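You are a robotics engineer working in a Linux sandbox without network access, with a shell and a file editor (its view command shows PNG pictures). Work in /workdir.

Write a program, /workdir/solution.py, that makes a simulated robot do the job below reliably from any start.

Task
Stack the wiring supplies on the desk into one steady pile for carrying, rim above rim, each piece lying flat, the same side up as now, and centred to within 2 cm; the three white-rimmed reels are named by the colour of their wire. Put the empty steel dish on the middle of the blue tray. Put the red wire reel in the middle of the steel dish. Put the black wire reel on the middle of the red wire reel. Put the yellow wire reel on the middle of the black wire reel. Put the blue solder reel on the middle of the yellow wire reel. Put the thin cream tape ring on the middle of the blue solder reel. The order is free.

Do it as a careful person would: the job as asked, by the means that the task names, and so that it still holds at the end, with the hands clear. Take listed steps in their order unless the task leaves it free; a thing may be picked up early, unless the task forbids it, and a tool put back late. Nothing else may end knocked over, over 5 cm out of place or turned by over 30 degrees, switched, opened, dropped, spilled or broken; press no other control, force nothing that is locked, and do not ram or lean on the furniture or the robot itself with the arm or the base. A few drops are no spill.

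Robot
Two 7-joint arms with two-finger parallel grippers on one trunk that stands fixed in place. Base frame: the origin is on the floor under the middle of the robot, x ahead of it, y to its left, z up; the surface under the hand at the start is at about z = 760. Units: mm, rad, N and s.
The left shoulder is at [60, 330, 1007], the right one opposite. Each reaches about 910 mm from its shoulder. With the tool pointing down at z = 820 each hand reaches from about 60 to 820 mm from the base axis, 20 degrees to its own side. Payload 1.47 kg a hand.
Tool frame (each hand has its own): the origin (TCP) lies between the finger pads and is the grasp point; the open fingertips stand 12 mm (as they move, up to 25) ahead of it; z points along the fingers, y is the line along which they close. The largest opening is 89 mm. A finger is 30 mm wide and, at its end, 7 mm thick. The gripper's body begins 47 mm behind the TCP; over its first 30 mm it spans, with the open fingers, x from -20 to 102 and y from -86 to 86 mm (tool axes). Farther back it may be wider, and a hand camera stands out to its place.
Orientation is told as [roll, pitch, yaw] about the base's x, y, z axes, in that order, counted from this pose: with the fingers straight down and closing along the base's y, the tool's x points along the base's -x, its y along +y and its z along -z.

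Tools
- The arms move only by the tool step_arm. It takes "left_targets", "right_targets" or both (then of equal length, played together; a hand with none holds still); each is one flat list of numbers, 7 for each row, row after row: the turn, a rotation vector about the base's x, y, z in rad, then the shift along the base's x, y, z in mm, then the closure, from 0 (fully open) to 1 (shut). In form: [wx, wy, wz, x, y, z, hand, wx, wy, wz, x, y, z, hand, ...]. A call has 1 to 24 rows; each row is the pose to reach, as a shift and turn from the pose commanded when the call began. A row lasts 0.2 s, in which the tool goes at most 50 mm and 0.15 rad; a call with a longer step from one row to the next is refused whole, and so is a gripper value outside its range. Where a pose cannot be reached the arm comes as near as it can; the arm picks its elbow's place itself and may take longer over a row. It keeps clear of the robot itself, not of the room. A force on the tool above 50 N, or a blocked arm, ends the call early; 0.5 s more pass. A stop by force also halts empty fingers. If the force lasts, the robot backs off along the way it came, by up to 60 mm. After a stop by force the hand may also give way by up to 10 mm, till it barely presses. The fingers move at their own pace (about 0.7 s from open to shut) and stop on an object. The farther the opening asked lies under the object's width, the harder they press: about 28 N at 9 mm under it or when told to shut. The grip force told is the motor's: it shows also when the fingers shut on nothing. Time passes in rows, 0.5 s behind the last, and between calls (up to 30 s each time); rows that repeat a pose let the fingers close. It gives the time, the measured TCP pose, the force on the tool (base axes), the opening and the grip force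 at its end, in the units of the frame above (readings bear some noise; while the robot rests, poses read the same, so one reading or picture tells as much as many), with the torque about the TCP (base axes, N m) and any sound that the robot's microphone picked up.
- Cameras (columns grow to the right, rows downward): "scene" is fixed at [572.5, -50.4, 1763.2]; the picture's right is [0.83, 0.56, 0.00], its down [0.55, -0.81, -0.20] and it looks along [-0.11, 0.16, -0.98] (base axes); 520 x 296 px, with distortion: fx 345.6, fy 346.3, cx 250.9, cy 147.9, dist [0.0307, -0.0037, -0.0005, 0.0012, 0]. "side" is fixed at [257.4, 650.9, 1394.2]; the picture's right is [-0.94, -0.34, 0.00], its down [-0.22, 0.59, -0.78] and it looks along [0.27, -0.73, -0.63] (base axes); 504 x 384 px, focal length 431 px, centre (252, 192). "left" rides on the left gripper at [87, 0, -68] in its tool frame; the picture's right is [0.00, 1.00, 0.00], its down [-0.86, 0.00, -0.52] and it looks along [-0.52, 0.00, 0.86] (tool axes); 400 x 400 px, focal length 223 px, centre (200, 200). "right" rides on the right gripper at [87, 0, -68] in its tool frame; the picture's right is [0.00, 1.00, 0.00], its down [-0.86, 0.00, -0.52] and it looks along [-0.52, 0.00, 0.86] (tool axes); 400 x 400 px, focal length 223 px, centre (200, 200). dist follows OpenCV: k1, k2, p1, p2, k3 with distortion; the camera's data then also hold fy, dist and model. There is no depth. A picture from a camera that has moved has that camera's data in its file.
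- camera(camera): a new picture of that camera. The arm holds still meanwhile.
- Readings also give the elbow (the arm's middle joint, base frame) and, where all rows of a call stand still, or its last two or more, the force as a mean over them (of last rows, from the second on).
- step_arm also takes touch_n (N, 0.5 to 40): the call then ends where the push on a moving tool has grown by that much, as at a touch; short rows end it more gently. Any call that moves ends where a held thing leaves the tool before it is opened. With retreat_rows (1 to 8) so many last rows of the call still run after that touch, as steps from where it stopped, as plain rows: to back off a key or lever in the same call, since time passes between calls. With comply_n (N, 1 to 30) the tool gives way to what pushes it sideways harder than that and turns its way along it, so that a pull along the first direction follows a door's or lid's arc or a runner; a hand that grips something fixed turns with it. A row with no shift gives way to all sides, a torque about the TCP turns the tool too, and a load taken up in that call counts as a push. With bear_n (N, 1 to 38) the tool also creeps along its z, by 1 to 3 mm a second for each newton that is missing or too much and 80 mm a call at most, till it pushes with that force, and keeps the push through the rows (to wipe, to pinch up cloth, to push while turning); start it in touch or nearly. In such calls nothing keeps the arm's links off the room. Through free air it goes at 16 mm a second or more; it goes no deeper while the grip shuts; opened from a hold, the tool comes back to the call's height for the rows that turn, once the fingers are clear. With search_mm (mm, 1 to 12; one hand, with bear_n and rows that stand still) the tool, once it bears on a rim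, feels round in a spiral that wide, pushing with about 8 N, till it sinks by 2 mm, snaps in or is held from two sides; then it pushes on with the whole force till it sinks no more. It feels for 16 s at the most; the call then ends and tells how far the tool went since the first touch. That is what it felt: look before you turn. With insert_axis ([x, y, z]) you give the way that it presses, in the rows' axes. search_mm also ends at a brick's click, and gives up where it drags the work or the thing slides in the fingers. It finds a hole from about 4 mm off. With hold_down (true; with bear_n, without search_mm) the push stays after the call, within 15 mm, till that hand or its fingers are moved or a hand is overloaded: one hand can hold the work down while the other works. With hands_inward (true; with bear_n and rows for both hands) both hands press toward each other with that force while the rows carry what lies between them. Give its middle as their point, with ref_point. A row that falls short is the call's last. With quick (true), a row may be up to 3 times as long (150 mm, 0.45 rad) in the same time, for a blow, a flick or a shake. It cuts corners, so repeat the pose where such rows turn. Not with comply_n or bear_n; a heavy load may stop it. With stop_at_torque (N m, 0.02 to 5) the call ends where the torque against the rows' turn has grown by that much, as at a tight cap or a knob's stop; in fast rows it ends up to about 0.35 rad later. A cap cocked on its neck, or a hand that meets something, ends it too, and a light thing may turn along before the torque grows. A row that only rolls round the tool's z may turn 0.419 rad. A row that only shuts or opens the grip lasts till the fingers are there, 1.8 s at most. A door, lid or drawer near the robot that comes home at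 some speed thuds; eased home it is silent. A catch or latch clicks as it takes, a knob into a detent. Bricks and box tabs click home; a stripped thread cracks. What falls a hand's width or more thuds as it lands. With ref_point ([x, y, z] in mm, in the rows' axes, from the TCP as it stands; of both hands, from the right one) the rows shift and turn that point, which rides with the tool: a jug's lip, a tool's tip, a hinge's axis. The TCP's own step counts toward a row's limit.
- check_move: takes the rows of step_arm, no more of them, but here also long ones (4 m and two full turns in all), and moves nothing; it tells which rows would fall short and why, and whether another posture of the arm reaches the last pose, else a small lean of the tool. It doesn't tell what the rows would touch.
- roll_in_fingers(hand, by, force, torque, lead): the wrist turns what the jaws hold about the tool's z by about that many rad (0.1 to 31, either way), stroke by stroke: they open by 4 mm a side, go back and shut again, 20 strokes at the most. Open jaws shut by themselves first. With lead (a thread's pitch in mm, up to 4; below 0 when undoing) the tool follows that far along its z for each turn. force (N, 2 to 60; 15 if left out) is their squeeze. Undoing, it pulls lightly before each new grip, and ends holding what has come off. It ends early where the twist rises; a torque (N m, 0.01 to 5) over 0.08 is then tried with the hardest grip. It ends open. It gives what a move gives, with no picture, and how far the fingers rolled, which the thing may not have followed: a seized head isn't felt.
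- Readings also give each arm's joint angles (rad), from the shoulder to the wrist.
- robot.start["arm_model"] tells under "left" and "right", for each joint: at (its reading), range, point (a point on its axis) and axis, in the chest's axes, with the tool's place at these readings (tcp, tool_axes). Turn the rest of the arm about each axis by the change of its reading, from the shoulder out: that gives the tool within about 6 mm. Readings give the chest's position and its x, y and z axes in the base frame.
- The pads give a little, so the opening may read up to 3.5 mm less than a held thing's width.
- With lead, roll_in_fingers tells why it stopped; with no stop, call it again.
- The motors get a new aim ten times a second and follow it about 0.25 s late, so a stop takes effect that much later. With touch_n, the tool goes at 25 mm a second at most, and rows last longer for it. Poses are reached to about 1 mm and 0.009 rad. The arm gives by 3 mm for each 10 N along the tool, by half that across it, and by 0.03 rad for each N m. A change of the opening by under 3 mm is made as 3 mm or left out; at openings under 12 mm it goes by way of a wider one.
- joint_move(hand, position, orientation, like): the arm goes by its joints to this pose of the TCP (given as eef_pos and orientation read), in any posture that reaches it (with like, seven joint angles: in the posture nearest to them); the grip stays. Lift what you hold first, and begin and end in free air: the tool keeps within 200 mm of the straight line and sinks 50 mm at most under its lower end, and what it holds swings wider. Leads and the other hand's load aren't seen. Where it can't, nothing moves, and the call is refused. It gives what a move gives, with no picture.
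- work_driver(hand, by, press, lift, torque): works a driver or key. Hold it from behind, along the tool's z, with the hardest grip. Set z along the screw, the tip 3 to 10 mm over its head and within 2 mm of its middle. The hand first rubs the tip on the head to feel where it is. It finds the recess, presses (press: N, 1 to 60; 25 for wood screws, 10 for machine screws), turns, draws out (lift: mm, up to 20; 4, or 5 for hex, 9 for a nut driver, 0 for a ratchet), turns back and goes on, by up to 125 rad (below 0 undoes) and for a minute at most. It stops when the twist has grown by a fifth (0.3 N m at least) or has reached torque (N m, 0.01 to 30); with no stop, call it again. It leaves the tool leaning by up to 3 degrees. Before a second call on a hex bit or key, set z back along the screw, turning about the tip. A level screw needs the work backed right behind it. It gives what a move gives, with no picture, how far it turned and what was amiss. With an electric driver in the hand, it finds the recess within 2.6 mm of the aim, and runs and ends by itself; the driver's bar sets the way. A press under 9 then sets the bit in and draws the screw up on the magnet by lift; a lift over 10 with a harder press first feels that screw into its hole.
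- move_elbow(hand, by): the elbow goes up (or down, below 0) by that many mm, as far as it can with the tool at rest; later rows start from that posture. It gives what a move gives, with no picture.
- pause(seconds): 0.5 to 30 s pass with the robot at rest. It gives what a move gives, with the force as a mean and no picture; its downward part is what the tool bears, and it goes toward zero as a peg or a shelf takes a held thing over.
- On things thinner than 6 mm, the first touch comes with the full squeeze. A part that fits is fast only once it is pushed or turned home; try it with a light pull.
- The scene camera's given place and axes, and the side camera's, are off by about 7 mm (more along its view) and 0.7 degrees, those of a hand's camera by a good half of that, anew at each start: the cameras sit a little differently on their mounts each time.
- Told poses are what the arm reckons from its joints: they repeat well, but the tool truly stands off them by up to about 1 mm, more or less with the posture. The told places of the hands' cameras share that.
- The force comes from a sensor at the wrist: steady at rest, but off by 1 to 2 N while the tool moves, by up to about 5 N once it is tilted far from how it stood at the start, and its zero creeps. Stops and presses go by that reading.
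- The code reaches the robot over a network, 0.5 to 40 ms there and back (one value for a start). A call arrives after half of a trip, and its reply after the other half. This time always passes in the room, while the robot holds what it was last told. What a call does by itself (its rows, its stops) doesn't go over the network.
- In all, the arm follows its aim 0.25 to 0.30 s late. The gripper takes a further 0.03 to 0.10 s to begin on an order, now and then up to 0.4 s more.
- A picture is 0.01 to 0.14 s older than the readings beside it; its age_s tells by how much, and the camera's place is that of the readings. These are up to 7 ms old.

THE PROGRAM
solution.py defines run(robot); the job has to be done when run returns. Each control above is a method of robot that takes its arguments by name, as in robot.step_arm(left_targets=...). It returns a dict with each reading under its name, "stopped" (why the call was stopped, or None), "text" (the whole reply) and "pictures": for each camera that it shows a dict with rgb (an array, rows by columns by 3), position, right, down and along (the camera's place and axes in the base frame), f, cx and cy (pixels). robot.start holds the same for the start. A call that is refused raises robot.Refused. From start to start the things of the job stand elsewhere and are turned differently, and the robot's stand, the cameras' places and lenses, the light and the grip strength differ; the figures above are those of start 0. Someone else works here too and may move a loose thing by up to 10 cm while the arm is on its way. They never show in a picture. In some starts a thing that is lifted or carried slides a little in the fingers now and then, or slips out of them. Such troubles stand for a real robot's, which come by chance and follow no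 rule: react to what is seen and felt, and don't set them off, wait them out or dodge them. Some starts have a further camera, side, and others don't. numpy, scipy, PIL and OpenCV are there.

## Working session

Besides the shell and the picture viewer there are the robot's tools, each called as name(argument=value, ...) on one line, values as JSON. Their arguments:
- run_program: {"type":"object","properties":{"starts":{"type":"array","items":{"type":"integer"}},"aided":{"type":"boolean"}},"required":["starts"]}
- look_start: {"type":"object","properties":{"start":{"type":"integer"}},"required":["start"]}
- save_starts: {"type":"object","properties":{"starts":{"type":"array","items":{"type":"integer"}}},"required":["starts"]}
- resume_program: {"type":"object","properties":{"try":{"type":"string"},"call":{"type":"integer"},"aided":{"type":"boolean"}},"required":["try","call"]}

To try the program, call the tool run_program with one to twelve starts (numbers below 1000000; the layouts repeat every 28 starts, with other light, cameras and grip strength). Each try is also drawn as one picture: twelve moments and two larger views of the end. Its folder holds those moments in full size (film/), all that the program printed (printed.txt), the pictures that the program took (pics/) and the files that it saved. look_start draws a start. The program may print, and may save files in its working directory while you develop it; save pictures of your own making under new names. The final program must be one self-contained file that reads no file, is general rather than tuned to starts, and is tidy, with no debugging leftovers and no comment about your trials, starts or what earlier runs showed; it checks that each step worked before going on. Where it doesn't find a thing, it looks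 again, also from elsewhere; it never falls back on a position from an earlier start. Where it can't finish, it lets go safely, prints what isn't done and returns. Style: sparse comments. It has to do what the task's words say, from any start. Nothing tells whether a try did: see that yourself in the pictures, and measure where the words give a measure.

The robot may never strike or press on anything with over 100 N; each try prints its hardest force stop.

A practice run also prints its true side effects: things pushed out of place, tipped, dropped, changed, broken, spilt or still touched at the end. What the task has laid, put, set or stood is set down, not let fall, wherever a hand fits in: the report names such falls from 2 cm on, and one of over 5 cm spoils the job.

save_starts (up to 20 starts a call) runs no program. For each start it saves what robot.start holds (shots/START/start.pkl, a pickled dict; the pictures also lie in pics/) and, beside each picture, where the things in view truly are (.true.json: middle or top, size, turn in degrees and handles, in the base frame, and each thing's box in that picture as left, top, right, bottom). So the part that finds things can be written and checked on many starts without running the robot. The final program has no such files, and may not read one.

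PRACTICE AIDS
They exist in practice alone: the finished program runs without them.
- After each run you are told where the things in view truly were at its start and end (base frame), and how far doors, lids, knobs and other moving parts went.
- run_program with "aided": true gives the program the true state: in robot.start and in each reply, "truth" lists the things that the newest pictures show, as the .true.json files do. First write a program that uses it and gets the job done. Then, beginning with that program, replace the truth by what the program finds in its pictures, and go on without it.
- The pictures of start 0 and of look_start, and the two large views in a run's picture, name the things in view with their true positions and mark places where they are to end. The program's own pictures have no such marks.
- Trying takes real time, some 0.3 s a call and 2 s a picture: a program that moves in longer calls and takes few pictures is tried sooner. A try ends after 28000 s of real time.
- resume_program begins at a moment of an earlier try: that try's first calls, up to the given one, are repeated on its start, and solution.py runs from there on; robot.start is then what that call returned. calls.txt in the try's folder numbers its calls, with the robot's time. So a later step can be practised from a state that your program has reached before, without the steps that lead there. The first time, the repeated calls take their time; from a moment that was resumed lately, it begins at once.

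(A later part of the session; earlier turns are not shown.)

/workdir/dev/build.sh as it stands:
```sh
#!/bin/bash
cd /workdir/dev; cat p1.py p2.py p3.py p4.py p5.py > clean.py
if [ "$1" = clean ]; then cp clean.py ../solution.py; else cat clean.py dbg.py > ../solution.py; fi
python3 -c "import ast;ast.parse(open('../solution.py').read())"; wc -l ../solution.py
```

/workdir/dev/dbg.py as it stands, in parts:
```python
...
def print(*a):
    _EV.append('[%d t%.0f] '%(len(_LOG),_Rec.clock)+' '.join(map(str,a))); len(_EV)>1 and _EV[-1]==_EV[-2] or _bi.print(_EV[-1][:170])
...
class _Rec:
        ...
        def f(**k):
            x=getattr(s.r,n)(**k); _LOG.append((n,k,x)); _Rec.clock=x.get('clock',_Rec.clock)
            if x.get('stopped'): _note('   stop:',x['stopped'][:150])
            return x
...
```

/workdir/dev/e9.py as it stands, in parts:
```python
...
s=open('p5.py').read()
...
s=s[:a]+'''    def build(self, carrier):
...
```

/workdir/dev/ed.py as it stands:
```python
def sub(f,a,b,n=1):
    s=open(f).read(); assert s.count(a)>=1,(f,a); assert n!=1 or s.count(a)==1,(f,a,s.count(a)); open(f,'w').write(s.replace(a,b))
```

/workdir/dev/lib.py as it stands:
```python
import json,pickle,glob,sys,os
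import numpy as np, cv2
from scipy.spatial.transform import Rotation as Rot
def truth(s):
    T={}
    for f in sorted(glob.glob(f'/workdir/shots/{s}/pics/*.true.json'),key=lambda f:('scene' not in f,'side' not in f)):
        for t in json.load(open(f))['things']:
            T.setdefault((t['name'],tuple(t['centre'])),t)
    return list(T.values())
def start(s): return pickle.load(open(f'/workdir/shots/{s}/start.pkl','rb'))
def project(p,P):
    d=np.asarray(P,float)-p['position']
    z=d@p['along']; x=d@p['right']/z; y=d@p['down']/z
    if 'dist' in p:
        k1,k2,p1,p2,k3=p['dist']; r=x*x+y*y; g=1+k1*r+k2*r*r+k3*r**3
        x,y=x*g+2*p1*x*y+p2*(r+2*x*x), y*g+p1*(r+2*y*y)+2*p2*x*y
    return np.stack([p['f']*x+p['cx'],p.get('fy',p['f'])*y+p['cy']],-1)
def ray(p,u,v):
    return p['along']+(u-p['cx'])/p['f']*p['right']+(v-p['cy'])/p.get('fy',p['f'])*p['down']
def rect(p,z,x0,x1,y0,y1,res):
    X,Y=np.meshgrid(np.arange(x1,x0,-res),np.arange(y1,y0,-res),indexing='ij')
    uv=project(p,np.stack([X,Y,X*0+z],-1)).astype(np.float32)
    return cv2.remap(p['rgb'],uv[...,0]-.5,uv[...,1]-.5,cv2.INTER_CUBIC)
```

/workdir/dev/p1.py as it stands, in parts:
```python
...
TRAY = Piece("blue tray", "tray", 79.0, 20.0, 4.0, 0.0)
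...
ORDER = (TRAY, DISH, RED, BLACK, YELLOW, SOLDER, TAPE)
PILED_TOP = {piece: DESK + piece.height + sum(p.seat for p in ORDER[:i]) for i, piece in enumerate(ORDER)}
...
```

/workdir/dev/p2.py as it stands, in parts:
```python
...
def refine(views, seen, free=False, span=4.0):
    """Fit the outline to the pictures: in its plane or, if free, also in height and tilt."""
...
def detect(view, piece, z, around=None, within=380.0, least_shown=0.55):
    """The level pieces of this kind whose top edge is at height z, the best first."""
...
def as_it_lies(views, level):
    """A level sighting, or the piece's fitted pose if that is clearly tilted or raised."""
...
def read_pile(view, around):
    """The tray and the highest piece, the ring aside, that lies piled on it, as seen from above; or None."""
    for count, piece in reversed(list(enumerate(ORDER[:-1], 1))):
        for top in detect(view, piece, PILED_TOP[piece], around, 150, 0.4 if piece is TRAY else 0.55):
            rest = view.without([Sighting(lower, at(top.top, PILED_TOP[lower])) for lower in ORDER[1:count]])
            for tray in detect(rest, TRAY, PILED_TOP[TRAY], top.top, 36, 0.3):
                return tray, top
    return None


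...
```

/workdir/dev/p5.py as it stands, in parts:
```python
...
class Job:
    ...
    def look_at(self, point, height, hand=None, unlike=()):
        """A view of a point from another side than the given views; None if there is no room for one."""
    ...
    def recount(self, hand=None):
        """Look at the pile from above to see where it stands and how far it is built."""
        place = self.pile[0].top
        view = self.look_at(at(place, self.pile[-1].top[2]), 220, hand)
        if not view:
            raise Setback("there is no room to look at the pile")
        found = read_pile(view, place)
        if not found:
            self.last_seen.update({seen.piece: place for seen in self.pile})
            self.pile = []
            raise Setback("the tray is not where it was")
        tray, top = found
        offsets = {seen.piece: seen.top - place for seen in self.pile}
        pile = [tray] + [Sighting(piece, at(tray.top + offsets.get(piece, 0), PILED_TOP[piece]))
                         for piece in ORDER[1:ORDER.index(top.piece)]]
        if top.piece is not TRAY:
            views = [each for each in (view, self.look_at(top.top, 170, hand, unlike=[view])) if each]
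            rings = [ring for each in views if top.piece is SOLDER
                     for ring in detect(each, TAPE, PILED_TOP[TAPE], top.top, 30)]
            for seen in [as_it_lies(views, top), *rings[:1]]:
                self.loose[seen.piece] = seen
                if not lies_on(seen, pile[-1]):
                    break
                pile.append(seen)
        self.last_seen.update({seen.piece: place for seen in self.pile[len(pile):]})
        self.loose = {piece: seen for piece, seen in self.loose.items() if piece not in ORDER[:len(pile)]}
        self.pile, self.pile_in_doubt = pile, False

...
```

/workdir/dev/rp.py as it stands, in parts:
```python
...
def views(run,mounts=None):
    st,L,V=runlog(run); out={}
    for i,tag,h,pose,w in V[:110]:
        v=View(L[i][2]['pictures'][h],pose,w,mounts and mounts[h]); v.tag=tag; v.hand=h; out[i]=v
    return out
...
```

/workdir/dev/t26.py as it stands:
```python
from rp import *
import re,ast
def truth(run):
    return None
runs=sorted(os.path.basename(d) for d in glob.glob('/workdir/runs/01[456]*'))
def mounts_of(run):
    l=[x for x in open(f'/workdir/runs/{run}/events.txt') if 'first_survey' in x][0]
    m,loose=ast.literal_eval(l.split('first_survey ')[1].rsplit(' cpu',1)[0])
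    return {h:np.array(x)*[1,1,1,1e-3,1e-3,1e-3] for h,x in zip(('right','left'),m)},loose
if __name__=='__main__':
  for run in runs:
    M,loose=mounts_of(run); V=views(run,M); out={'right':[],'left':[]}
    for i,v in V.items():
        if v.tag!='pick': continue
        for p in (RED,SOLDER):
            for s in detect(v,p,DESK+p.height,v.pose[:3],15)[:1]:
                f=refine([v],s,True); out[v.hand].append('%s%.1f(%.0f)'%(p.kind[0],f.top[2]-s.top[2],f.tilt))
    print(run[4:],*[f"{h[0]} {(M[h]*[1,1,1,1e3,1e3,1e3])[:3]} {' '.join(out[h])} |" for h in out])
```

View /workdir/runs/022_start114/film.png

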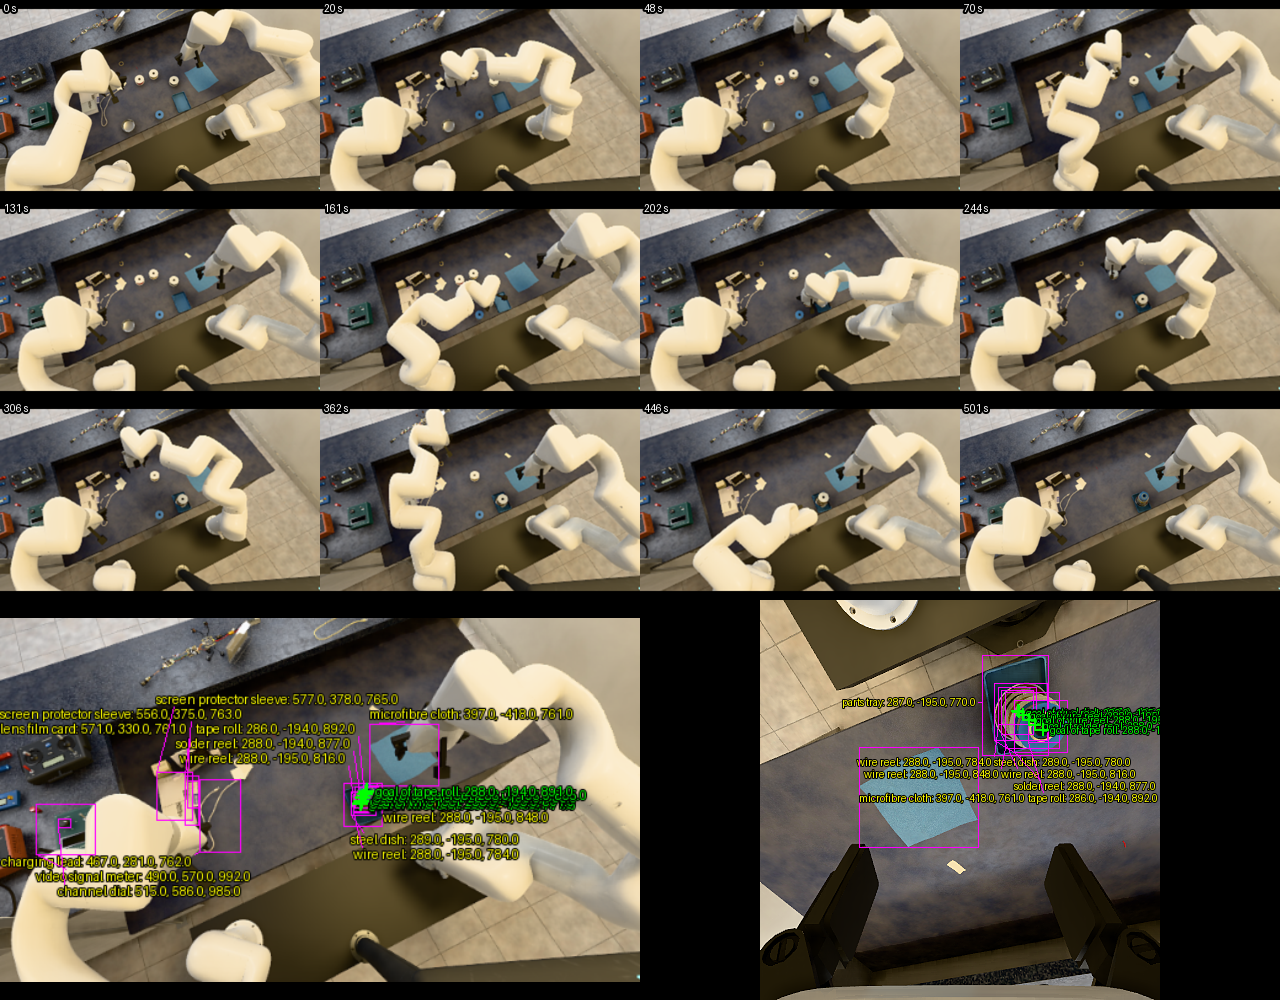

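```bash
cd /workdir/dev; cat t33.py; cat rp.py; python3 rp.py 022_start114 128-134 2 1.5
```

```text
from t26 import *
for run in sorted(os.path.basename(d) for d in glob.glob('/workdir/runs/01[2-9]*') if os.path.exists(d+'/log.pkl')):
    try: M,loose=mounts_of(run)
    except Exception: continue
    V=views(run,M); o=[]
    for l in open(f'/workdir/runs/{run}/events.txt'):
        if '] recount' in l:
            i=int(l[1:].split()[0])-1; n,tray,top=ast.literal_eval(l.split('recount ')[1].rsplit(' cpu',1)[0])
            if i not in V or run[:3] in('017','018') and n not in(1,7): continue
            t=time.time(); f=read_pile(V[i],np.array(tray)); m=f and ORDER.index(f[1].piece)+1; m+=(m==6 and len(detect(V[i],TAPE,895,f[1].top,30))); o+=['q%.2f t%.0f'%(f[1].quality,as_it_lies([V[i]],f[1]).tilt)] if m==7 else []
            o.append('%d'%n if m==n else '[%d: %d->%s]'%(i,n,m))
    if run[:3]=='019':
        f=read_pile(V[59],np.array([430,-40,780.])); o.append(str(f and (f[0].top,f[1].piece.name,f[1].top)))
    print(run,*o,end=' | ',flush=True)
import sys,time
from lib import *
exec(''.join(open(f'/workdir/dev/p{i}.py').read() for i in range(1,6)))
np.set_printoptions(suppress=True,precision=1,linewidth=200)
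class End(Exception): pass
def runlog(run): return pickle.load(open(glob.glob(f'/workdir/runs/{run}*/log.pkl')[0],'rb'))
class Replay:
    Refused=KeyError
    def __init__(s,run,upto=10**9): s.start,s.log,s.views=runlog(run); s.i=0; s.upto=upto
    def __getattr__(s,n):
        def f(**k):
            if s.i>=min(s.upto,len(s.log)) or s.log[s.i][0]!=n: raise End(s.i)
            s.i+=1; return s.log[s.i-1][2]
        return f
def replay(run,upto=10**9,steps=10**9):
    r=Replay(run,upto); j=Job(r)
    try:
        for _ in range(steps):
            try:
                if j.step(): break
            except Setback as e:
                print(r.i,e)
                if isinstance(e,Slip): j.last_seen[e.piece],j.pile_in_doubt=e.place,True
    except End as e: print('end',e)
    return j,r
def views(run,mounts=None):
    st,L,V=runlog(run); out={}
    for i,tag,h,pose,w in V[:110]:
        v=View(L[i][2]['pictures'][h],pose,w,mounts and mounts[h]); v.tag=tag; v.hand=h; out[i]=v
    return out
def calibrated(run):
    V=views(run); T=[[v for v in list(V.values())[:2*len(STATIONS+SWEEP)] if v.hand==h] for h in('right','left')]
    M=dict(zip(('right','left'),solve_mounts(T)))
    for v in V.values(): v.calibrate(M[v.hand])
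    return V
def plot(solid,flat,F,sc=1.):
    im=np.zeros((int(800*sc),int(1000*sc),3),np.uint8)
    def put(Q,col):
        i=((1000-Q[:,0])*sc).astype(int); j=((500-Q[:,1])*sc).astype(int); m=(i>=0)&(i<im.shape[0]-3)&(j>=0)&(j<im.shape[1]-3)
        for a in range(int(3*sc)):
            for b in range(int(3*sc)): im[i[m]+a,j[m]+b]=col[m]
    put(flat,np.full((len(flat),3),110))
    Q=solid[np.argsort(solid[:,2])]
    if len(Q): put(Q,cv2.applyColorMap(np.clip((Q[:,2:]-740)/220*255,0,255).astype(np.uint8),cv2.COLORMAP_JET)[:,0])
    for s in F: cv2.circle(im,(int((500-s.top[1])*sc),int((1000-s.top[0])*sc)),int(s.piece.radius*sc),(255,255,255))
    return im
def montage(V,ids,cols=4,sc=1.,out='o.png'):
    ims=[]
    for i in ids:
        im=cv2.resize(V[i].rgb.clip(0,255).astype(np.uint8),None,fx=sc,fy=sc,interpolation=cv2.INTER_AREA if sc<1 else cv2.INTER_CUBIC); cv2.putText(im,f'{i} {V[i].tag}',(3,14),0,.5,(255,255,0)); ims.append(im)
    while len(ims)%cols: ims.append(ims[0]*0)
    cv2.imwrite(out,np.vstack([np.hstack(ims[i:i+cols]) for i in range(0,len(ims),cols)])[:,:,::-1])
if __name__=='__main__':
    V=views(sys.argv[1]); a,b=map(int,sys.argv[2].split('-')); montage(V,[i for i in V if a<=i<=b],int(sys.argv[3]),float(sys.argv[4]))
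```

View /workdir/dev/o.png

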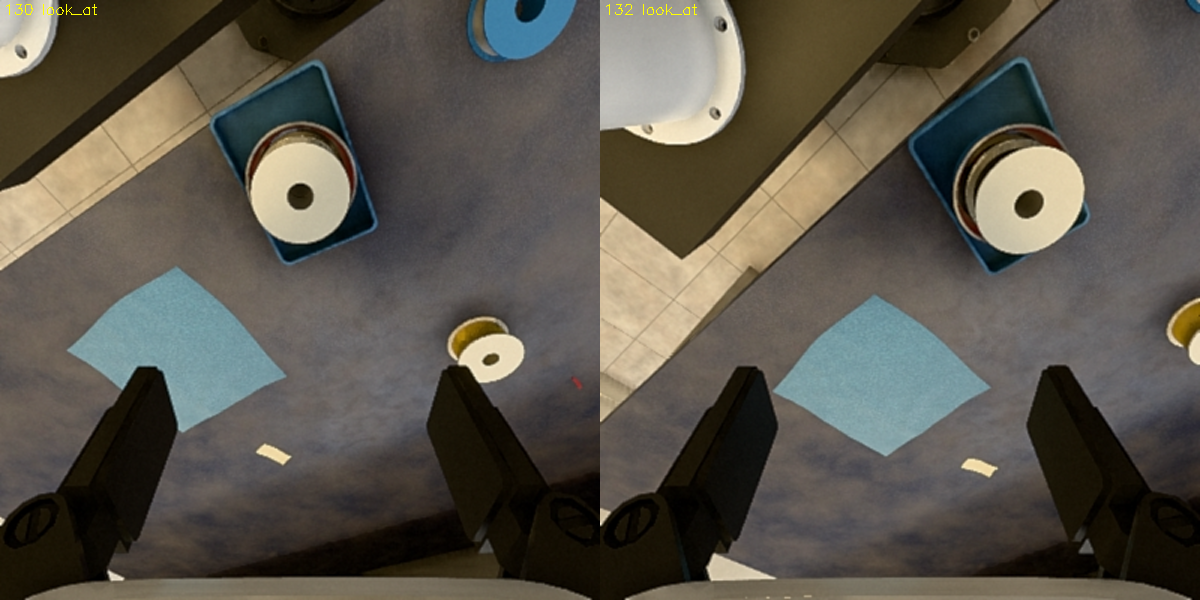

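```bash
cd /workdir/dev; cat > t34.py <<'E'
from t26 import *
runs=sorted(os.path.basename(d) for d in glob.glob('/workdir/runs/02[0-9]*') if os.path.exists(d+'/log.pkl'))
for run in runs:
    try: M,loose=mounts_of(run)
    except Exception: continue
    V=views(run,M); o=[]
    for l in open(f'/workdir/runs/{run}/events.txt'):
        if '] recount' in l:
            i=int(l[1:].split()[0])-1; n,tray,top=ast.literal_eval(l.split('recount ')[1].rsplit(' cpu',1)[0])
            ids=[k for k in V if k<=i and V[k].tag=='look_at'][-(1 if n==1 else 2):]
            if n==1: continue
            v=V[ids[0]]; s=[]
            for piece in ORDER[1:-1]:
                for t in detect(v,piece,PILED_TOP[piece],np.array(tray),60,0.55):
                    a=as_it_lies([v],t); s.append('%s q%.2f s%.2f dz%.0f t%.0f'%(piece.name[:3]+piece.name[4],t.quality,t.shown,a.top[2]-t.top[2],a.tilt))
            o.append('%d:[%s]'%(n,'; '.join(s)))
    print(run,*o,flush=True)
E
timeout 550 python3 t34.py
```

```text
020_start78 5:[yelo q1.00 s1.00 dz0 t0] 7:[stel q0.68 s1.00 dz-2 t16; blu  q1.00 s1.00 dz0 t0]
021_start100 7:[blu  q1.00 s1.00 dz0 t0]
021_start104 7:[blu  q1.00 s1.00 dz0 t0]
021_start105 7:[blu  q1.00 s1.00 dz0 t0]
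021_start84 7:[blu  q1.00 s1.00 dz0 t0]
021_start85 7:[blu  q1.00 s1.00 dz0 t0]
021_start89 7:[blu  q1.00 s1.00 dz0 t0]
021_start91 7:[blu  q1.00 s1.00 dz0 t0]
021_start95 2:[stel q1.00 s1.00 dz0 t0] 7:[stel q0.71 s1.00 dz29 t29; yelo q0.72 s1.00 dz2 t10; blu  q1.00 s1.00 dz0 t0]
021_start96 7:[blu  q1.00 s1.00 dz0 t0]
021_start97 7:[blu  q1.00 s1.00 dz0 t0]
022_start112 7:[blu  q1.00 s1.00 dz0 t0]
022_start113 7:[blu  q1.00 s1.00 dz0 t0]
022_start114 4:[stel q0.72 s1.00 dz12 t19; blak q1.00 s1.00 dz0 t0; yelo q0.82 s1.00 dz-2 t20] 7:[blu  q1.00 s1.00 dz0 t0]
022_start115 7:[blu  q1.00 s1.00 dz0 t0]
022_start116 7:[blu  q1.00 s1.00 dz0 t0]
022_start117 5:[stel q1.00 s1.00 dz0 t0; yelo q1.00 s1.00 dz0 t0] 7:[blu  q1.00 s1.00 dz0 t0]
022_start118 7:[blu  q1.00 s1.00 dz0 t0]
022_start119 3:[stel q1.00 s1.00 dz0 t0; redw q1.00 s1.00 dz0 t0] 7:[blu  q1.00 s1.00 dz0 t0]
022_start120 4:[stel q0.74 s1.00 dz12 t17; blak q1.00 s1.00 dz0 t0] 7:[stel q0.65 s1.00 dz23 t42; blu  q1.00 s1.00 dz0 t0]
022_start121 7:[blu  q1.00 s1.00 dz0 t0]
022_start122 7:[blu  q1.00 s1.00 dz0 t0]
022_start123 7:[blu  q1.00 s1.00 dz0 t0]
```

```bash
cd /workdir/dev; python3 - <<'E'
from ed import sub
sub('p2.py','''    """The tray and the highest piece, the ring aside, that lies piled on it, as seen from above; or None."""
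''','''    """Pairs of the tray and a piece, the ring aside, that seems to lie piled on it; the highest first."""
''')
sub('p2.py','''            for tray in detect(rest, TRAY, PILED_TOP[TRAY], top.top, 36, 0.3):
                return tray, top
    return None
''','''            for tray in detect(rest, TRAY, PILED_TOP[TRAY], top.top, 36, 0.3)[:1]:
                yield tray, top


def credibility(views, top):
    """How well the views bear out a piece at its height in the pile; all good fits count the same."""
    if top.piece is TRAY:
        return 0.4
    seen = as_it_lies(views, top)
    return min(0.85, refine(views, seen).quality) if seen.top[2] > top.top[2] - 16 else 0.0
''')
sub('p5.py','''        found = read_pile(view, place)
        if not found:
''','''        views, readings = [view], list(read_pile(view, place))
        if not readings:
''')
sub('p5.py','''        tray, top = found
''','''        tray, top = readings[0]
        if top.piece is not TRAY:
            views += filter(None, [self.look_at(top.top, 170, hand, unlike=views)])
            tray, top = max(readings, key=lambda reading: credibility(views, reading[1]))
''')
sub('p5.py','''            views = [each for each in (view, self.look_at(top.top, 170, hand, unlike=[view])) if each]
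''','')
E
./build.sh; cat > t34.py <<'E'
from t26 import *
runs=sorted(os.path.basename(d) for d in glob.glob('/workdir/runs/02[0-9]*')+glob.glob('/workdir/runs/01[78]*') if os.path.exists(d+'/log.pkl'))
for run in runs:
    try: M,loose=mounts_of(run)
    except Exception: continue
    V=views(run,M); o=[]
    for l in open(f'/workdir/runs/{run}/events.txt'):
        if '] recount' in l:
            i=int(l[1:].split()[0])-1; n,tray,top=ast.literal_eval(l.split('recount ')[1].rsplit(' cpu',1)[0])
            ids=[k for k in V if i-6<=k<=i and V[k].tag=='look_at'][-(1 if n==1 else 2):]
            if n==1 or not ids: continue
            vs=[V[k] for k in ids]; R=list(read_pile(vs[0],np.array(tray)))
            o.append('%d:[%s]'%(n,'; '.join('%s %.2f(%.2f t%.0f)'%(t.piece.name[:3]+t.piece.name[4],credibility(vs,t),refine(vs,as_it_lies(vs,t)).quality,as_it_lies(vs,t).tilt) for _,t in R if t.piece is not TRAY)))
    print(run,*o,flush=True)
E
timeout 550 python3 t34.py
```

```text
1392 ../solution.py
017_start83 7:[blu  0.85(1.00 t0)] 7:[blu  0.85(1.00 t0); yelo 0.70(0.70 t14)]
018_start78 4:[blak 0.85(1.00 t0); stel 0.85(0.90 t24)] 7:[blu  0.85(1.00 t0)] 7:[blu  0.85(1.00 t0)]
020_start78 5:[yelo 0.85(1.00 t0)] 7:[blu  0.85(1.00 t0); stel 0.53(0.53 t16)]
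021_start100 7:[blu  0.85(1.00 t0)]
021_start104 7:[blu  0.85(1.00 t0)]
021_start105 7:[blu  0.85(1.00 t0)]
021_start84 7:[blu  0.85(1.00 t0)]
021_start85 7:[blu  0.85(1.00 t0)]
021_start89 7:[blu  0.85(1.00 t0)]
021_start91 7:[blu  0.85(0.99 t0)]
021_start95 2:[stel 0.85(1.00 t0)] 7:[blu  0.85(0.99 t0); yelo 0.74(0.74 t8); stel 0.56(0.56 t25)]
021_start96 7:[blu  0.85(1.00 t0)]
021_start97 7:[blu  0.85(1.00 t0)]
022_start112 7:[blu  0.85(1.00 t0)]
022_start113 7:[blu  0.85(1.00 t0)]
022_start114 4:[yelo 0.00(1.00 t4); blak 0.85(1.00 t0); stel 0.85(0.90 t22)] 7:[blu  0.85(1.00 t0)]
022_start115 7:[blu  0.85(0.99 t0)]
022_start116 7:[blu  0.85(0.99 t0)]
022_start117 5:[yelo 0.85(1.00 t0); stel 0.68(0.68 t2)] 7:[blu  0.85(0.99 t0)]
022_start118 7:[blu  0.85(0.99 t0)]
022_start119 3:[redw 0.85(1.00 t0); stel 0.85(1.00 t0)] 7:[blu  0.85(0.99 t0)]
022_start120 4:[blak 0.85(1.00 t0); stel 0.85(0.92 t24)] 7:[blu  0.85(1.00 t0); stel 0.59(0.59 t32)]
022_start121 7:[blu  0.85(1.00 t0)]
022_start122 7:[blu  0.85(1.00 t0)]
022_start123 7:[blu  0.85(1.00 t0)]
```

run_program(starts=[124,125,126,127,128,129,130,131,132,133,134,135])

```text
start 124: the program ran to its end; ended at 354 s after 188 calls; force stops 0; side effects: none; picture: runs/023_start124/film.png
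truly, at the start (base frame, mm): steel dish middle [351.0, 247.0, 776.0], turned -87.0 degrees; parts tray middle [432.0, -21.0, 770.0], turned 101.0 degrees; wire reel middle [571.0, 20.0, 776.0], turned 137.0 degrees; wire reel middle [460.0, -140.0, 776.0], turned 90.0 degrees; wire reel middle [634.0, -99.0, 776.0], turned -165.0 degrees; solder reel middle [327.0, 44.0, 773.0], turned 78.0 degrees; tape roll middle [594.0, 244.0, 762.0], turned 112.0 degrees; charging lead plug middle [548.0, 286.0, 763.0], turned -82.0 degrees; charging lead middle [467.0, 331.0, 762.0]; screen wipe middle [575.0, 200.0, 764.0], its own corners [[599.0, 184.0, 764.0], [596.0, 219.0, 762.0], [551.0, 216.0, 767.0], [555.0, 181.0, 771.0]], 100% lying open; screen wipe middle [578.0, 179.0, 762.0], its own corners [[618.0, 173.0, 760.0], [570.0, 218.0, 761.0], [540.0, 184.0, 771.0], [586.0, 139.0, 762.0]], 100% lying open; lens protector pack middle [668.0, 304.0, 807.0], turned 105.0 degrees; screen wipe middle [601.0, 171.0, 761.0], its own corners [[639.0, 158.0, 761.0], [627.0, 200.0, 762.0], [564.0, 184.0, 765.0], [575.0, 141.0, 763.0]], 100% lying open; lens film card middle [571.0, 380.0, 761.0], turned 75.0 degrees; camera glass sleeve middle [683.0, 333.0, 804.0], turned 94.0 degrees; phone charger middle [684.0, 242.0, 770.0], turned 88.0 degrees
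truly, at the end (base frame, mm): steel dish middle [432.0, -21.0, 780.0], turned -111.0 degrees; parts tray middle [432.0, -21.0, 770.0], turned 101.0 degrees; wire reel middle [432.0, -21.0, 784.0], turned 117.0 degrees; wire reel middle [433.0, -21.0, 816.0], turned 140.0 degrees; wire reel middle [433.0, -21.0, 848.0], turned -145.0 degrees; solder reel middle [434.0, -20.0, 877.0], turned 86.0 degrees; tape roll middle [431.0, -20.0, 892.0], turned 50.0 degrees; microfibre cloth middle [397.0, -368.0, 761.0], its own corners [[498.0, -448.0, 761.0], [479.0, -272.0, 761.0], [302.0, -290.0, 761.0], [321.0, -466.0, 761.0]], 100% lying open; charging lead middle [467.0, 331.0, 762.0]; video signal meter middle [490.0, 620.0, 992.0], turned 85.0 degrees; charging lead plug middle [548.0, 286.0, 763.0], turned -82.0 degrees; channel dial middle [515.0, 636.0, 985.0], turned to 0.0 degrees (shut 0.0, open 180.0); lens film card middle [571.0, 380.0, 761.0], turned 75.0 degrees; screen protector sleeve middle [556.0, 425.0, 763.0], turned 85.0 degrees; screen wipe middle [575.0, 200.0, 763.0], its own corners [[599.0, 184.0, 764.0], [596.0, 219.0, 762.0], [551.0, 217.0, 766.0], [554.0, 182.0, 772.0]], 100% lying open; screen wipe middle [578.0, 179.0, 762.0], its own corners [[618.0, 173.0, 760.0], [570.0, 218.0, 760.0], [540.0, 184.0, 771.0], [586.0, 139.0, 762.0]], 100% lying open
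truly, parts that move: channel dial turns from 0 (shut) to 180 (open) degrees: 0 at the start, 0 to 0 on the way, 0 at the end; flight stack case lid turns from 0 (shut) to 170 (open) degrees: -0 at the start, -0 to -0 on the way, -0 at the end; first drone motor bell turns from 0 (shut) to 360 (open) degrees: -0 at the start, -0 to -0 on the way, -0 at the end; second drone motor bell turns from 0 (shut) to 360 (open) degrees: 0 at the start, 0 to 0 on the way, 0 at the end
[188 t354] The pile is complete.
calls 188 pics 57 cpu 40 wall 405

start 125: the program ran to its end; ended at 2350 s after 1142 calls; force stops 0; side effects: none; picture: runs/023_start125/film.png
truly, at the start (base frame, mm): steel dish middle [321.0, 32.0, 776.0], turned 6.0 degrees; parts tray middle [440.0, -70.0, 770.0], turned 90.0 degrees; wire reel middle [538.0, -61.0, 776.0], turned -6.0 degrees; wire reel middle [463.0, -196.0, 776.0], turned 149.0 degrees; wire reel middle [637.0, -173.0, 776.0], turned 77.0 degrees; solder reel middle [341.0, -61.0, 773.0], turned 80.0 degrees; tape roll middle [498.0, 67.0, 762.0], turned 72.0 degrees; charging lead middle [467.0, 231.0, 762.0]; charging lead plug middle [548.0, 186.0, 763.0], turned -82.0 degrees; screen wipe middle [575.0, 100.0, 763.0], its own corners [[599.0, 84.0, 762.0], [596.0, 119.0, 762.0], [551.0, 116.0, 767.0], [555.0, 81.0, 771.0]], 100% lying open; screen wipe middle [578.0, 79.0, 762.0], its own corners [[618.0, 73.0, 760.0], [570.0, 118.0, 761.0], [540.0, 84.0, 771.0], [586.0, 39.0, 762.0]], 100% lying open; screen wipe middle [601.0, 71.0, 761.0], its own corners [[639.0, 58.0, 761.0], [628.0, 101.0, 760.0], [564.0, 84.0, 765.0], [575.0, 41.0, 763.0]], 100% lying open; lens protector pack middle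 [668.0, 204.0, 807.0], turned 105.0 degrees; lens film card middle [571.0, 280.0, 761.0], turned 75.0 degrees; phone charger middle [684.0, 142.0, 770.0], turned 88.0 degrees; camera glass sleeve middle [683.0, 233.0, 804.0], turned 94.0 degrees
truly, at the end (base frame, mm): steel dish middle [442.0, -69.0, 780.0], turned -53.0 degrees; parts tray middle [441.0, -70.0, 770.0], turned 90.0 degrees; wire reel middle [443.0, -69.0, 784.0], turned 15.0 degrees; wire reel middle [444.0, -69.0, 816.0], turned -171.0 degrees; wire reel middle [451.0, -69.0, 848.0], turned 86.0 degrees; solder reel middle [341.0, -61.0, 773.0], turned 80.0 degrees; tape roll middle [498.0, 67.0, 762.0], turned 72.0 degrees; video signal meter middle [490.0, 520.0, 992.0], turned 85.0 degrees; channel dial middle [515.0, 536.0, 985.0], turned to 0.0 degrees (shut 0.0, open 180.0); charging lead middle [467.0, 231.0, 762.0]; microfibre cloth middle [397.0, -468.0, 761.0], its own corners [[498.0, -548.0, 761.0], [479.0, -372.0, 761.0], [302.0, -390.0, 761.0], [321.0, -566.0, 761.0]], 100% lying open; screen protector sleeve middle [556.0, 325.0, 763.0], turned 85.0 degrees; charging lead plug middle [548.0, 186.0, 763.0], turned -82.0 degrees; lens film card middle [571.0, 280.0, 761.0], turned 75.0 degrees; screen protector sleeve middle [577.0, 328.0, 765.0], turned 84.0 degrees
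truly, parts that move: channel dial turns from 0 (shut) to 180 (open) degrees: 0 at the start, 0 to 0 on the way, 0 at the end; first drone motor bell turns from 0 (shut) to 360 (open) degrees: -0 at the start, -0 to -0 on the way, -0 at the end; second drone motor bell turns from 0 (shut) to 360 (open) degrees: 0 at the start, 0 to 0 on the way, 0 at the end; flight stack case lid turns from 0 (shut) to 170 (open) degrees: -0 at the start, -0 to -0 on the way, -0 at the end; radio power switch turns from -18 (shut) to 18 (open) degrees: -18 at the start, -18 to -18 on the way, -18 at the end
[135 t266] Setback: the yellow wire reel doesn't lie flat on the middle of the black wire reel
[146 t290] Setback: the steel dish is not where it was
[154 t310] Setback: the steel dish is not where it was
[217 t429] Setback: the fingers missed the steel dish
[279 t553] Setback: the steel dish is not where it was
[292 t595] Setback: the steel dish is not where it was
[355 t727] Setback: the steel dish is not where it was
[417 t856] Setback: the steel dish is not where it was
[480 t985] Setback: the steel dish is not where it was
[492 t1023] Setback: the steel dish is not where it was
[554 t1152] Setback: the steel dish is not where it was
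[568 t1199] Setback: the steel dish is not where it was
[635 t1337] Setback: the fingers missed the steel dish
[696 t1457] Setback: the steel dish is not where it was
[758 t1579] Setback: the right hand didn't arrive (out of reach)
[760 t1586] Setback: the right hand didn't arrive (out of reach)
[818 t1691] Setback: the left hand didn't arrive (out of reach)
[820 t1699] Setback: the left hand didn't arrive (out of reach)
[878 t1808] Setback: the steel dish is not where it was
[939 t1927] Setback: the steel dish is not where it was
[954 t1970] Setback: the left hand didn't arrive (out of reach)
[956 t1977] Setback: the left hand didn't arrive (out of reach)
[1014 t2089] Setback: the steel dish is not where it was
[1079 t2216] Setback: the fingers missed the steel dish
[1140 t2339] Setback: the steel dish is not where it was
[1142 t2350] Not done: not on the pile are the steel dish, red wire reel, black wire reel, yellow wire reel, blue solder reel, tape ring
calls 1142 pics 481 cpu 271 wall 1588

start 126: the program ran to its end; ended at 355 s after 186 calls; force stops 0; side effects: none; picture: runs/023_start126/film.png
truly, at the start (base frame, mm): steel dish middle [448.0, 176.0, 776.0], turned 79.0 degrees; parts tray middle [324.0, -233.0, 770.0], turned 12.0 degrees; wire reel middle [606.0, -31.0, 776.0], turned 109.0 degrees; wire reel middle [466.0, -262.0, 776.0], turned -49.0 degrees; wire reel middle [687.0, -218.0, 776.0], turned 127.0 degrees; solder reel middle [343.0, -66.0, 773.0], turned 96.0 degrees; tape roll middle [492.0, 31.0, 762.0], turned -38.0 degrees; lens protector pack middle [718.0, 204.0, 807.0], turned 105.0 degrees; camera glass sleeve middle [734.0, 233.0, 804.0], turned 94.0 degrees; charging lead plug middle [598.0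, 186.0, 763.0], turned -82.0 degrees; screen wipe middle [625.0, 100.0, 763.0], its own corners [[649.0, 83.0, 762.0], [646.0, 119.0, 762.0], [601.0, 116.0, 767.0], [605.0, 81.0, 771.0]], 100% lying open; watch glass sleeve middle [750.0, 220.0, 796.0], turned 94.0 degrees; phone charger middle [734.0, 142.0, 770.0], turned 88.0 degrees; screen wipe middle [628.0, 78.0, 762.0], its own corners [[668.0, 73.0, 760.0], [620.0, 118.0, 761.0], [590.0, 84.0, 771.0], [636.0, 39.0, 762.0]], 100% lying open; lens film card middle [621.0, 279.0, 761.0], turned 75.0 degrees; screen wipe middle [651.0, 71.0, 761.0], its own corners [[689.0, 58.0, 761.0], [678.0, 100.0, 760.0], [614.0, 83.0, 765.0], [625.0, 41.0, 763.0]], 100% lying open
truly, at the end (base frame, mm): steel dish middle [325.0, -232.0, 780.0], turned 130.0 degrees; parts tray middle [324.0, -233.0, 770.0], turned 12.0 degrees; wire reel middle [324.0, -231.0, 784.0], turned 90.0 degrees; wire reel middle [325.0, -232.0, 816.0], turned -39.0 degrees; wire reel middle [323.0, -231.0, 848.0], turned 136.0 degrees; solder reel middle [323.0, -233.0, 877.0], turned 76.0 degrees; tape roll middle [322.0, -234.0, 892.0], turned -79.0 degrees; video signal meter middle [540.0, 520.0, 992.0], turned 85.0 degrees; charging lead middle [517.0, 231.0, 762.0]; microfibre cloth middle [447.0, -468.0, 761.0], its own corners [[548.0, -548.0, 761.0], [529.0, -372.0, 761.0], [352.0, -390.0, 761.0], [371.0, -566.0, 761.0]], 100% lying open
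truly, parts that move: flight stack case lid turns from 0 (shut) to 170 (open) degrees: -0 at the start, -0 to -0 on the way, -0 at the end; first drone motor bell turns from 0 (shut) to 360 (open) degrees: -0 at the start, -0 to -0 on the way, -0 at the end; second drone motor bell turns from 0 (shut) to 360 (open) degrees: 0 at the start, 0 to 0 on the way, 0 at the end
[186 t355] The pile is complete.
calls 186 pics 57 cpu 39 wall 394

start 127: the program ran to its end; ended at 358 s after 186 calls; force stops 0; side effects: none; picture: runs/023_start127/film.png
truly, at the start (base frame, mm): steel dish middle [448.0, 225.0, 776.0], turned 92.0 degrees; parts tray middle [329.0, -157.0, 770.0], turned -55.0 degrees; wire reel middle [551.0, -33.0, 776.0], turned -50.0 degrees; wire reel middle [471.0, -157.0, 776.0], turned -103.0 degrees; wire reel middle [560.0, -130.0, 776.0], turned 90.0 degrees; solder reel middle [301.0, -6.0, 773.0], turned -143.0 degrees; tape roll middle [782.0, 87.0, 762.0], turned -1.0 degrees; charging lead middle [467.0, 281.0, 762.0]; charging lead plug middle [548.0, 236.0, 763.0], turned -82.0 degrees; screen wipe middle [575.0, 150.0, 763.0], its own corners [[599.0, 134.0, 762.0], [596.0, 169.0, 762.0], [551.0, 166.0, 767.0], [555.0, 131.0, 771.0]], 100% lying open; screen wipe middle [578.0, 129.0, 762.0], its own corners [[618.0, 123.0, 760.0], [570.0, 168.0, 761.0], [540.0, 134.0, 771.0], [586.0, 89.0, 762.0]], 100% lying open; screen wipe middle [601.0, 121.0, 761.0], its own corners [[639.0, 108.0, 761.0], [628.0, 151.0, 760.0], [564.0, 134.0, 765.0], [575.0, 91.0, 763.0]], 100% lying open; lens film card middle [571.0, 330.0, 761.0], turned 75.0 degrees; lens protector pack middle [668.0, 254.0, 807.0], turned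 105.0 degrees; microfibre cloth middle [397.0, -418.0, 761.0], its own corners [[498.0, -498.0, 761.0], [479.0, -322.0, 761.0], [302.0, -340.0, 761.0], [321.0, -516.0, 761.0]], 100% lying open; screen protector sleeve middle [556.0, 375.0, 763.0], turned 85.0 degrees
truly, at the end (base frame, mm): steel dish middle [330.0, -155.0, 780.0], turned 72.0 degrees; parts tray middle [329.0, -157.0, 770.0], turned -55.0 degrees; wire reel middle [330.0, -156.0, 784.0], turned -39.0 degrees; wire reel middle [330.0, -156.0, 816.0], turned -102.0 degrees; wire reel middle [330.0, -156.0, 848.0], turned 100.0 degrees; solder reel middle [329.0, -156.0, 877.0], turned -163.0 degrees; tape roll middle [329.0, -157.0, 892.0], turned -32.0 degrees; microfibre cloth middle [397.0, -418.0, 761.0], its own corners [[498.0, -498.0, 761.0], [479.0, -322.0, 761.0], [302.0, -340.0, 761.0], [321.0, -516.0, 761.0]], 100% lying open; charging lead middle [467.0, 281.0, 762.0]; video signal meter middle [490.0, 570.0, 992.0], turned 85.0 degrees; channel dial middle [515.0, 586.0, 985.0], turned to 0.0 degrees (shut 0.0, open 180.0); charging lead plug middle [548.0, 236.0, 763.0], turned -82.0 degrees; screen protector sleeve middle [556.0, 375.0, 763.0], turned 85.0 degrees; lens film card middle [571.0, 330.0, 761.0], turned 75.0 degrees; screen protector sleeve middle [577.0, 378.0, 765.0], turned 84.0 degrees; charging lead plug middle [556.0, 135.0, 763.0], turned -80.0 degrees
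truly, parts that move: channel dial turns from 0 (shut) to 180 (open) degrees: 0 at the start, 0 to 0 on the way, 0 at the end; flight stack case lid turns from 0 (shut) to 170 (open) degrees: -0 at the start, -0 to -0 on the way, -0 at the end; first drone motor bell turns from 0 (shut) to 360 (open) degrees: -0 at the start, -0 to -0 on the way, -0 at the end; second drone motor bell turns from 0 (shut) to 360 (open) degrees: 0 at the start, 0 to 0 on the way, 0 at the end
[186 t358] The pile is complete.
calls 186 pics 57 cpu 39 wall 388

start 128: the program ran to its end; ended at 367 s after 188 calls; force stops 0; side effects: none; picture: runs/023_start128/film.png
truly, at the start (base frame, mm): steel dish middle [308.0, 209.0, 776.0], turned -166.0 degrees; parts tray middle [490.0, -70.0, 770.0], turned 90.0 degrees; wire reel middle [607.0, -77.0, 776.0], turned 61.0 degrees; wire reel middle [451.0, -245.0, 776.0], turned -116.0 degrees; wire reel middle [658.0, -228.0, 776.0], turned -106.0 degrees; solder reel middle [344.0, -179.0, 773.0], turned 152.0 degrees; tape roll middle [632.0, 143.0, 762.0], turned 84.0 degrees; microfibre cloth middle [447.0, -468.0, 761.0], its own corners [[548.0, -548.0, 761.0], [529.0, -372.0, 761.0], [352.0, -390.0, 761.0], [371.0, -566.0, 761.0]], 100% lying open; screen wipe middle [649.0, -466.0, 761.0], its own corners [[675.0, -467.0, 763.0], [666.0, -447.0, 763.0], [624.0, -466.0, 761.0], [633.0, -486.0, 761.0]], 100% lying open; charging lead middle [517.0, 231.0, 762.0]; charging lead plug middle [598.0, 186.0, 763.0], turned -82.0 degrees; screen wipe middle [625.0, 100.0, 764.0], its own corners [[649.0, 84.0, 764.0], [646.0, 119.0, 762.0], [601.0, 116.0, 766.0], [605.0, 81.0, 772.0]], 100% lying open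; screen wipe middle [628.0, 79.0, 762.0], its own corners [[668.0, 73.0, 760.0], [620.0, 118.0, 761.0], [590.0, 84.0, 771.0], [636.0, 39.0, 762.0]], 100% lying open; screen wipe middle [651.0, 71.0, 761.0], its own corners [[689.0, 58.0, 761.0], [677.0, 101.0, 762.0], [614.0, 84.0, 765.0], [625.0, 41.0, 763.0]], 100% lying open; lens film card middle [621.0, 280.0, 761.0], turned 75.0 degrees; data lead middle [913.0, -420.0, 942.0]
truly, at the end (base frame, mm): steel dish middle [492.0, -69.0, 780.0], turned -173.0 degrees; parts tray middle [490.0, -70.0, 770.0], turned 90.0 degrees; wire reel middle [492.0, -69.0, 784.0], turned 91.0 degrees; wire reel middle [492.0, -70.0, 816.0], turned -96.0 degrees; wire reel middle [492.0, -71.0, 848.0], turned -86.0 degrees; solder reel middle [492.0, -71.0, 877.0], turned 145.0 degrees; tape roll middle [490.0, -73.0, 892.0], turned -1.0 degrees; video signal meter middle [540.0, 520.0, 992.0], turned 85.0 degrees; charging lead middle [517.0, 231.0, 762.0]; microfibre cloth middle [447.0, -468.0, 761.0], its own corners [[548.0, -548.0, 761.0], [529.0, -372.0, 761.0], [352.0, -390.0, 761.0], [371.0, -566.0, 761.0]], 100% lying open
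truly, parts that move: flight stack case lid turns from 0 (shut) to 170 (open) degrees: -0 at the start, -0 to -0 on the way, -0 at the end; first drone motor bell turns from 0 (shut) to 360 (open) degrees: -0 at the start, -0 to -0 on the way, -0 at the end; second drone motor bell turns from 0 (shut) to 360 (open) degrees: 0 at the start, 0 to 0 on the way, 0 at the end
[188 t367] The pile is complete.
calls 188 pics 57 cpu 41 wall 412

start 129: the program ran to its end; ended at 425 s after 227 calls; force stops 0; side effects: none; picture: runs/023_start129/film.png
truly, at the start (base frame, mm): steel dish middle [380.0, 139.0, 776.0], turned -169.0 degrees; parts tray middle [440.0, -20.0, 770.0], turned 90.0 degrees; wire reel middle [552.0, 39.0, 776.0], turned -34.0 degrees; wire reel middle [390.0, -160.0, 776.0], turned -76.0 degrees; wire reel middle [595.0, -115.0, 776.0], turned -55.0 degrees; solder reel middle [341.0, 29.0, 773.0], turned 72.0 degrees; tape roll middle [588.0, 213.0, 762.0], turned -120.0 degrees; charging lead middle [467.0, 281.0, 762.0]; charging lead plug middle [548.0, 236.0, 763.0], turned -82.0 degrees; screen wipe middle [575.0, 150.0, 763.0], its own corners [[599.0, 134.0, 762.0], [596.0, 169.0, 762.0], [551.0, 166.0, 767.0], [555.0, 131.0, 771.0]], 100% lying open; screen wipe middle [578.0, 129.0, 762.0], its own corners [[618.0, 123.0, 760.0], [570.0, 168.0, 761.0], [540.0, 134.0, 771.0], [586.0, 89.0, 762.0]], 100% lying open; lens protector pack middle [668.0, 254.0, 807.0], turned 105.0 degrees; screen wipe middle [601.0, 121.0, 761.0], its own corners [[639.0, 108.0, 761.0], [628.0, 151.0, 760.0], [564.0, 134.0, 765.0], [575.0, 91.0, 763.0]], 100% lying open; lens film card middle [571.0, 330.0, 761.0], turned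 75.0 degrees; microfibre cloth middle [397.0, -418.0, 761.0], its own corners [[498.0, -498.0, 761.0], [479.0, -322.0, 761.0], [302.0, -340.0, 761.0], [321.0, -516.0, 761.0]], 100% lying open; screen protector sleeve middle [556.0, 375.0, 763.0], turned 85.0 degrees
truly, at the end (base frame, mm): steel dish middle [441.0, -20.0, 780.0], turned -178.0 degrees; parts tray middle [440.0, -20.0, 770.0], turned 90.0 degrees; wire reel middle [440.0, -21.0, 784.0], turned -53.0 degrees; wire reel middle [441.0, -21.0, 816.0], turned -35.0 degrees; wire reel middle [441.0, -21.0, 848.0], turned -29.0 degrees; solder reel middle [441.0, -22.0, 877.0], turned 71.0 degrees; tape roll middle [444.0, -23.0, 892.0], turned -164.0 degrees; microfibre cloth middle [397.0, -418.0, 761.0], its own corners [[498.0, -498.0, 761.0], [479.0, -322.0, 761.0], [302.0, -340.0, 761.0], [321.0, -516.0, 761.0]], 100% lying open; charging lead middle [467.0, 281.0, 762.0]; video signal meter middle [490.0, 570.0, 992.0], turned 85.0 degrees; channel dial middle [515.0, 586.0, 985.0], turned to 0.0 degrees (shut 0.0, open 180.0); charging lead plug middle [548.0, 236.0, 763.0], turned -82.0 degrees; screen protector sleeve middle [556.0, 375.0, 763.0], turned 85.0 degrees; lens film card middle [571.0, 330.0, 761.0], turned 75.0 degrees; screen protector sleeve middle [577.0, 378.0, 765.0], turned 84.0 degrees
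truly, parts that move: flight stack case lid turns from 0 (shut) to 170 (open) degrees: -0 at the start, -0 to -0 on the way, -0 at the end; first drone motor bell turns from 0 (shut) to 360 (open) degrees: -0 at the start, -0 to -0 on the way, -0 at the end; second drone motor bell turns from 0 (shut) to 360 (open) degrees: 0 at the start, 0 to 0 on the way, 0 at the end; channel dial turns from 0 (shut) to 180 (open) degrees: 0 at the start, 0 to 0 on the way, 0 at the end
[129 t250] Setback: the yellow wire reel slipped out of the fingers
[188 t344] Setback: the blue solder reel slipped out of the fingers
[227 t425] The pile is complete.
calls 227 pics 69 cpu 48 wall 431

start 130: the program ran to its end; ended at 421 s after 199 calls; force stops 0; side effects: none; picture: runs/023_start130/film.png
truly, at the start (base frame, mm): steel dish middle [474.0, 218.0, 776.0], turned -174.0 degrees; parts tray middle [492.0, -74.0, 770.0], turned 80.0 degrees; wire reel middle [605.0, -35.0, 776.0], turned -170.0 degrees; wire reel middle [423.0, -203.0, 776.0], turned -102.0 degrees; wire reel middle [610.0, -130.0, 776.0], turned 90.0 degrees; solder reel middle [364.0, -68.0, 773.0], turned 57.0 degrees; tape roll middle [836.0, 6.0, 762.0], turned -140.0 degrees; charging lead middle [517.0, 281.0, 762.0]; charging lead plug middle [598.0, 236.0, 763.0], turned -82.0 degrees; screen wipe middle [625.0, 150.0, 763.0], its own corners [[649.0, 134.0, 762.0], [646.0, 169.0, 762.0], [601.0, 166.0, 767.0], [605.0, 131.0, 771.0]], 100% lying open; microfibre cloth middle [447.0, -418.0, 761.0], its own corners [[548.0, -498.0, 761.0], [529.0, -322.0, 761.0], [352.0, -340.0, 761.0], [371.0, -516.0, 761.0]], 100% lying open; screen wipe middle [628.0, 129.0,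 762.0], its own corners [[668.0, 123.0, 760.0], [620.0, 168.0, 761.0], [590.0, 134.0, 771.0], [636.0, 89.0, 762.0]], 100% lying open; screen wipe middle [651.0, 121.0, 761.0], its own corners [[689.0, 108.0, 761.0], [678.0, 151.0, 760.0], [614.0, 134.0, 765.0], [625.0, 91.0, 763.0]], 100% lying open; lens protector pack middle [718.0, 254.0, 807.0], turned 105.0 degrees; lens film card middle [621.0, 330.0, 761.0], turned 75.0 degrees; screen protector sleeve middle [606.0, 375.0, 763.0], turned 85.0 degrees
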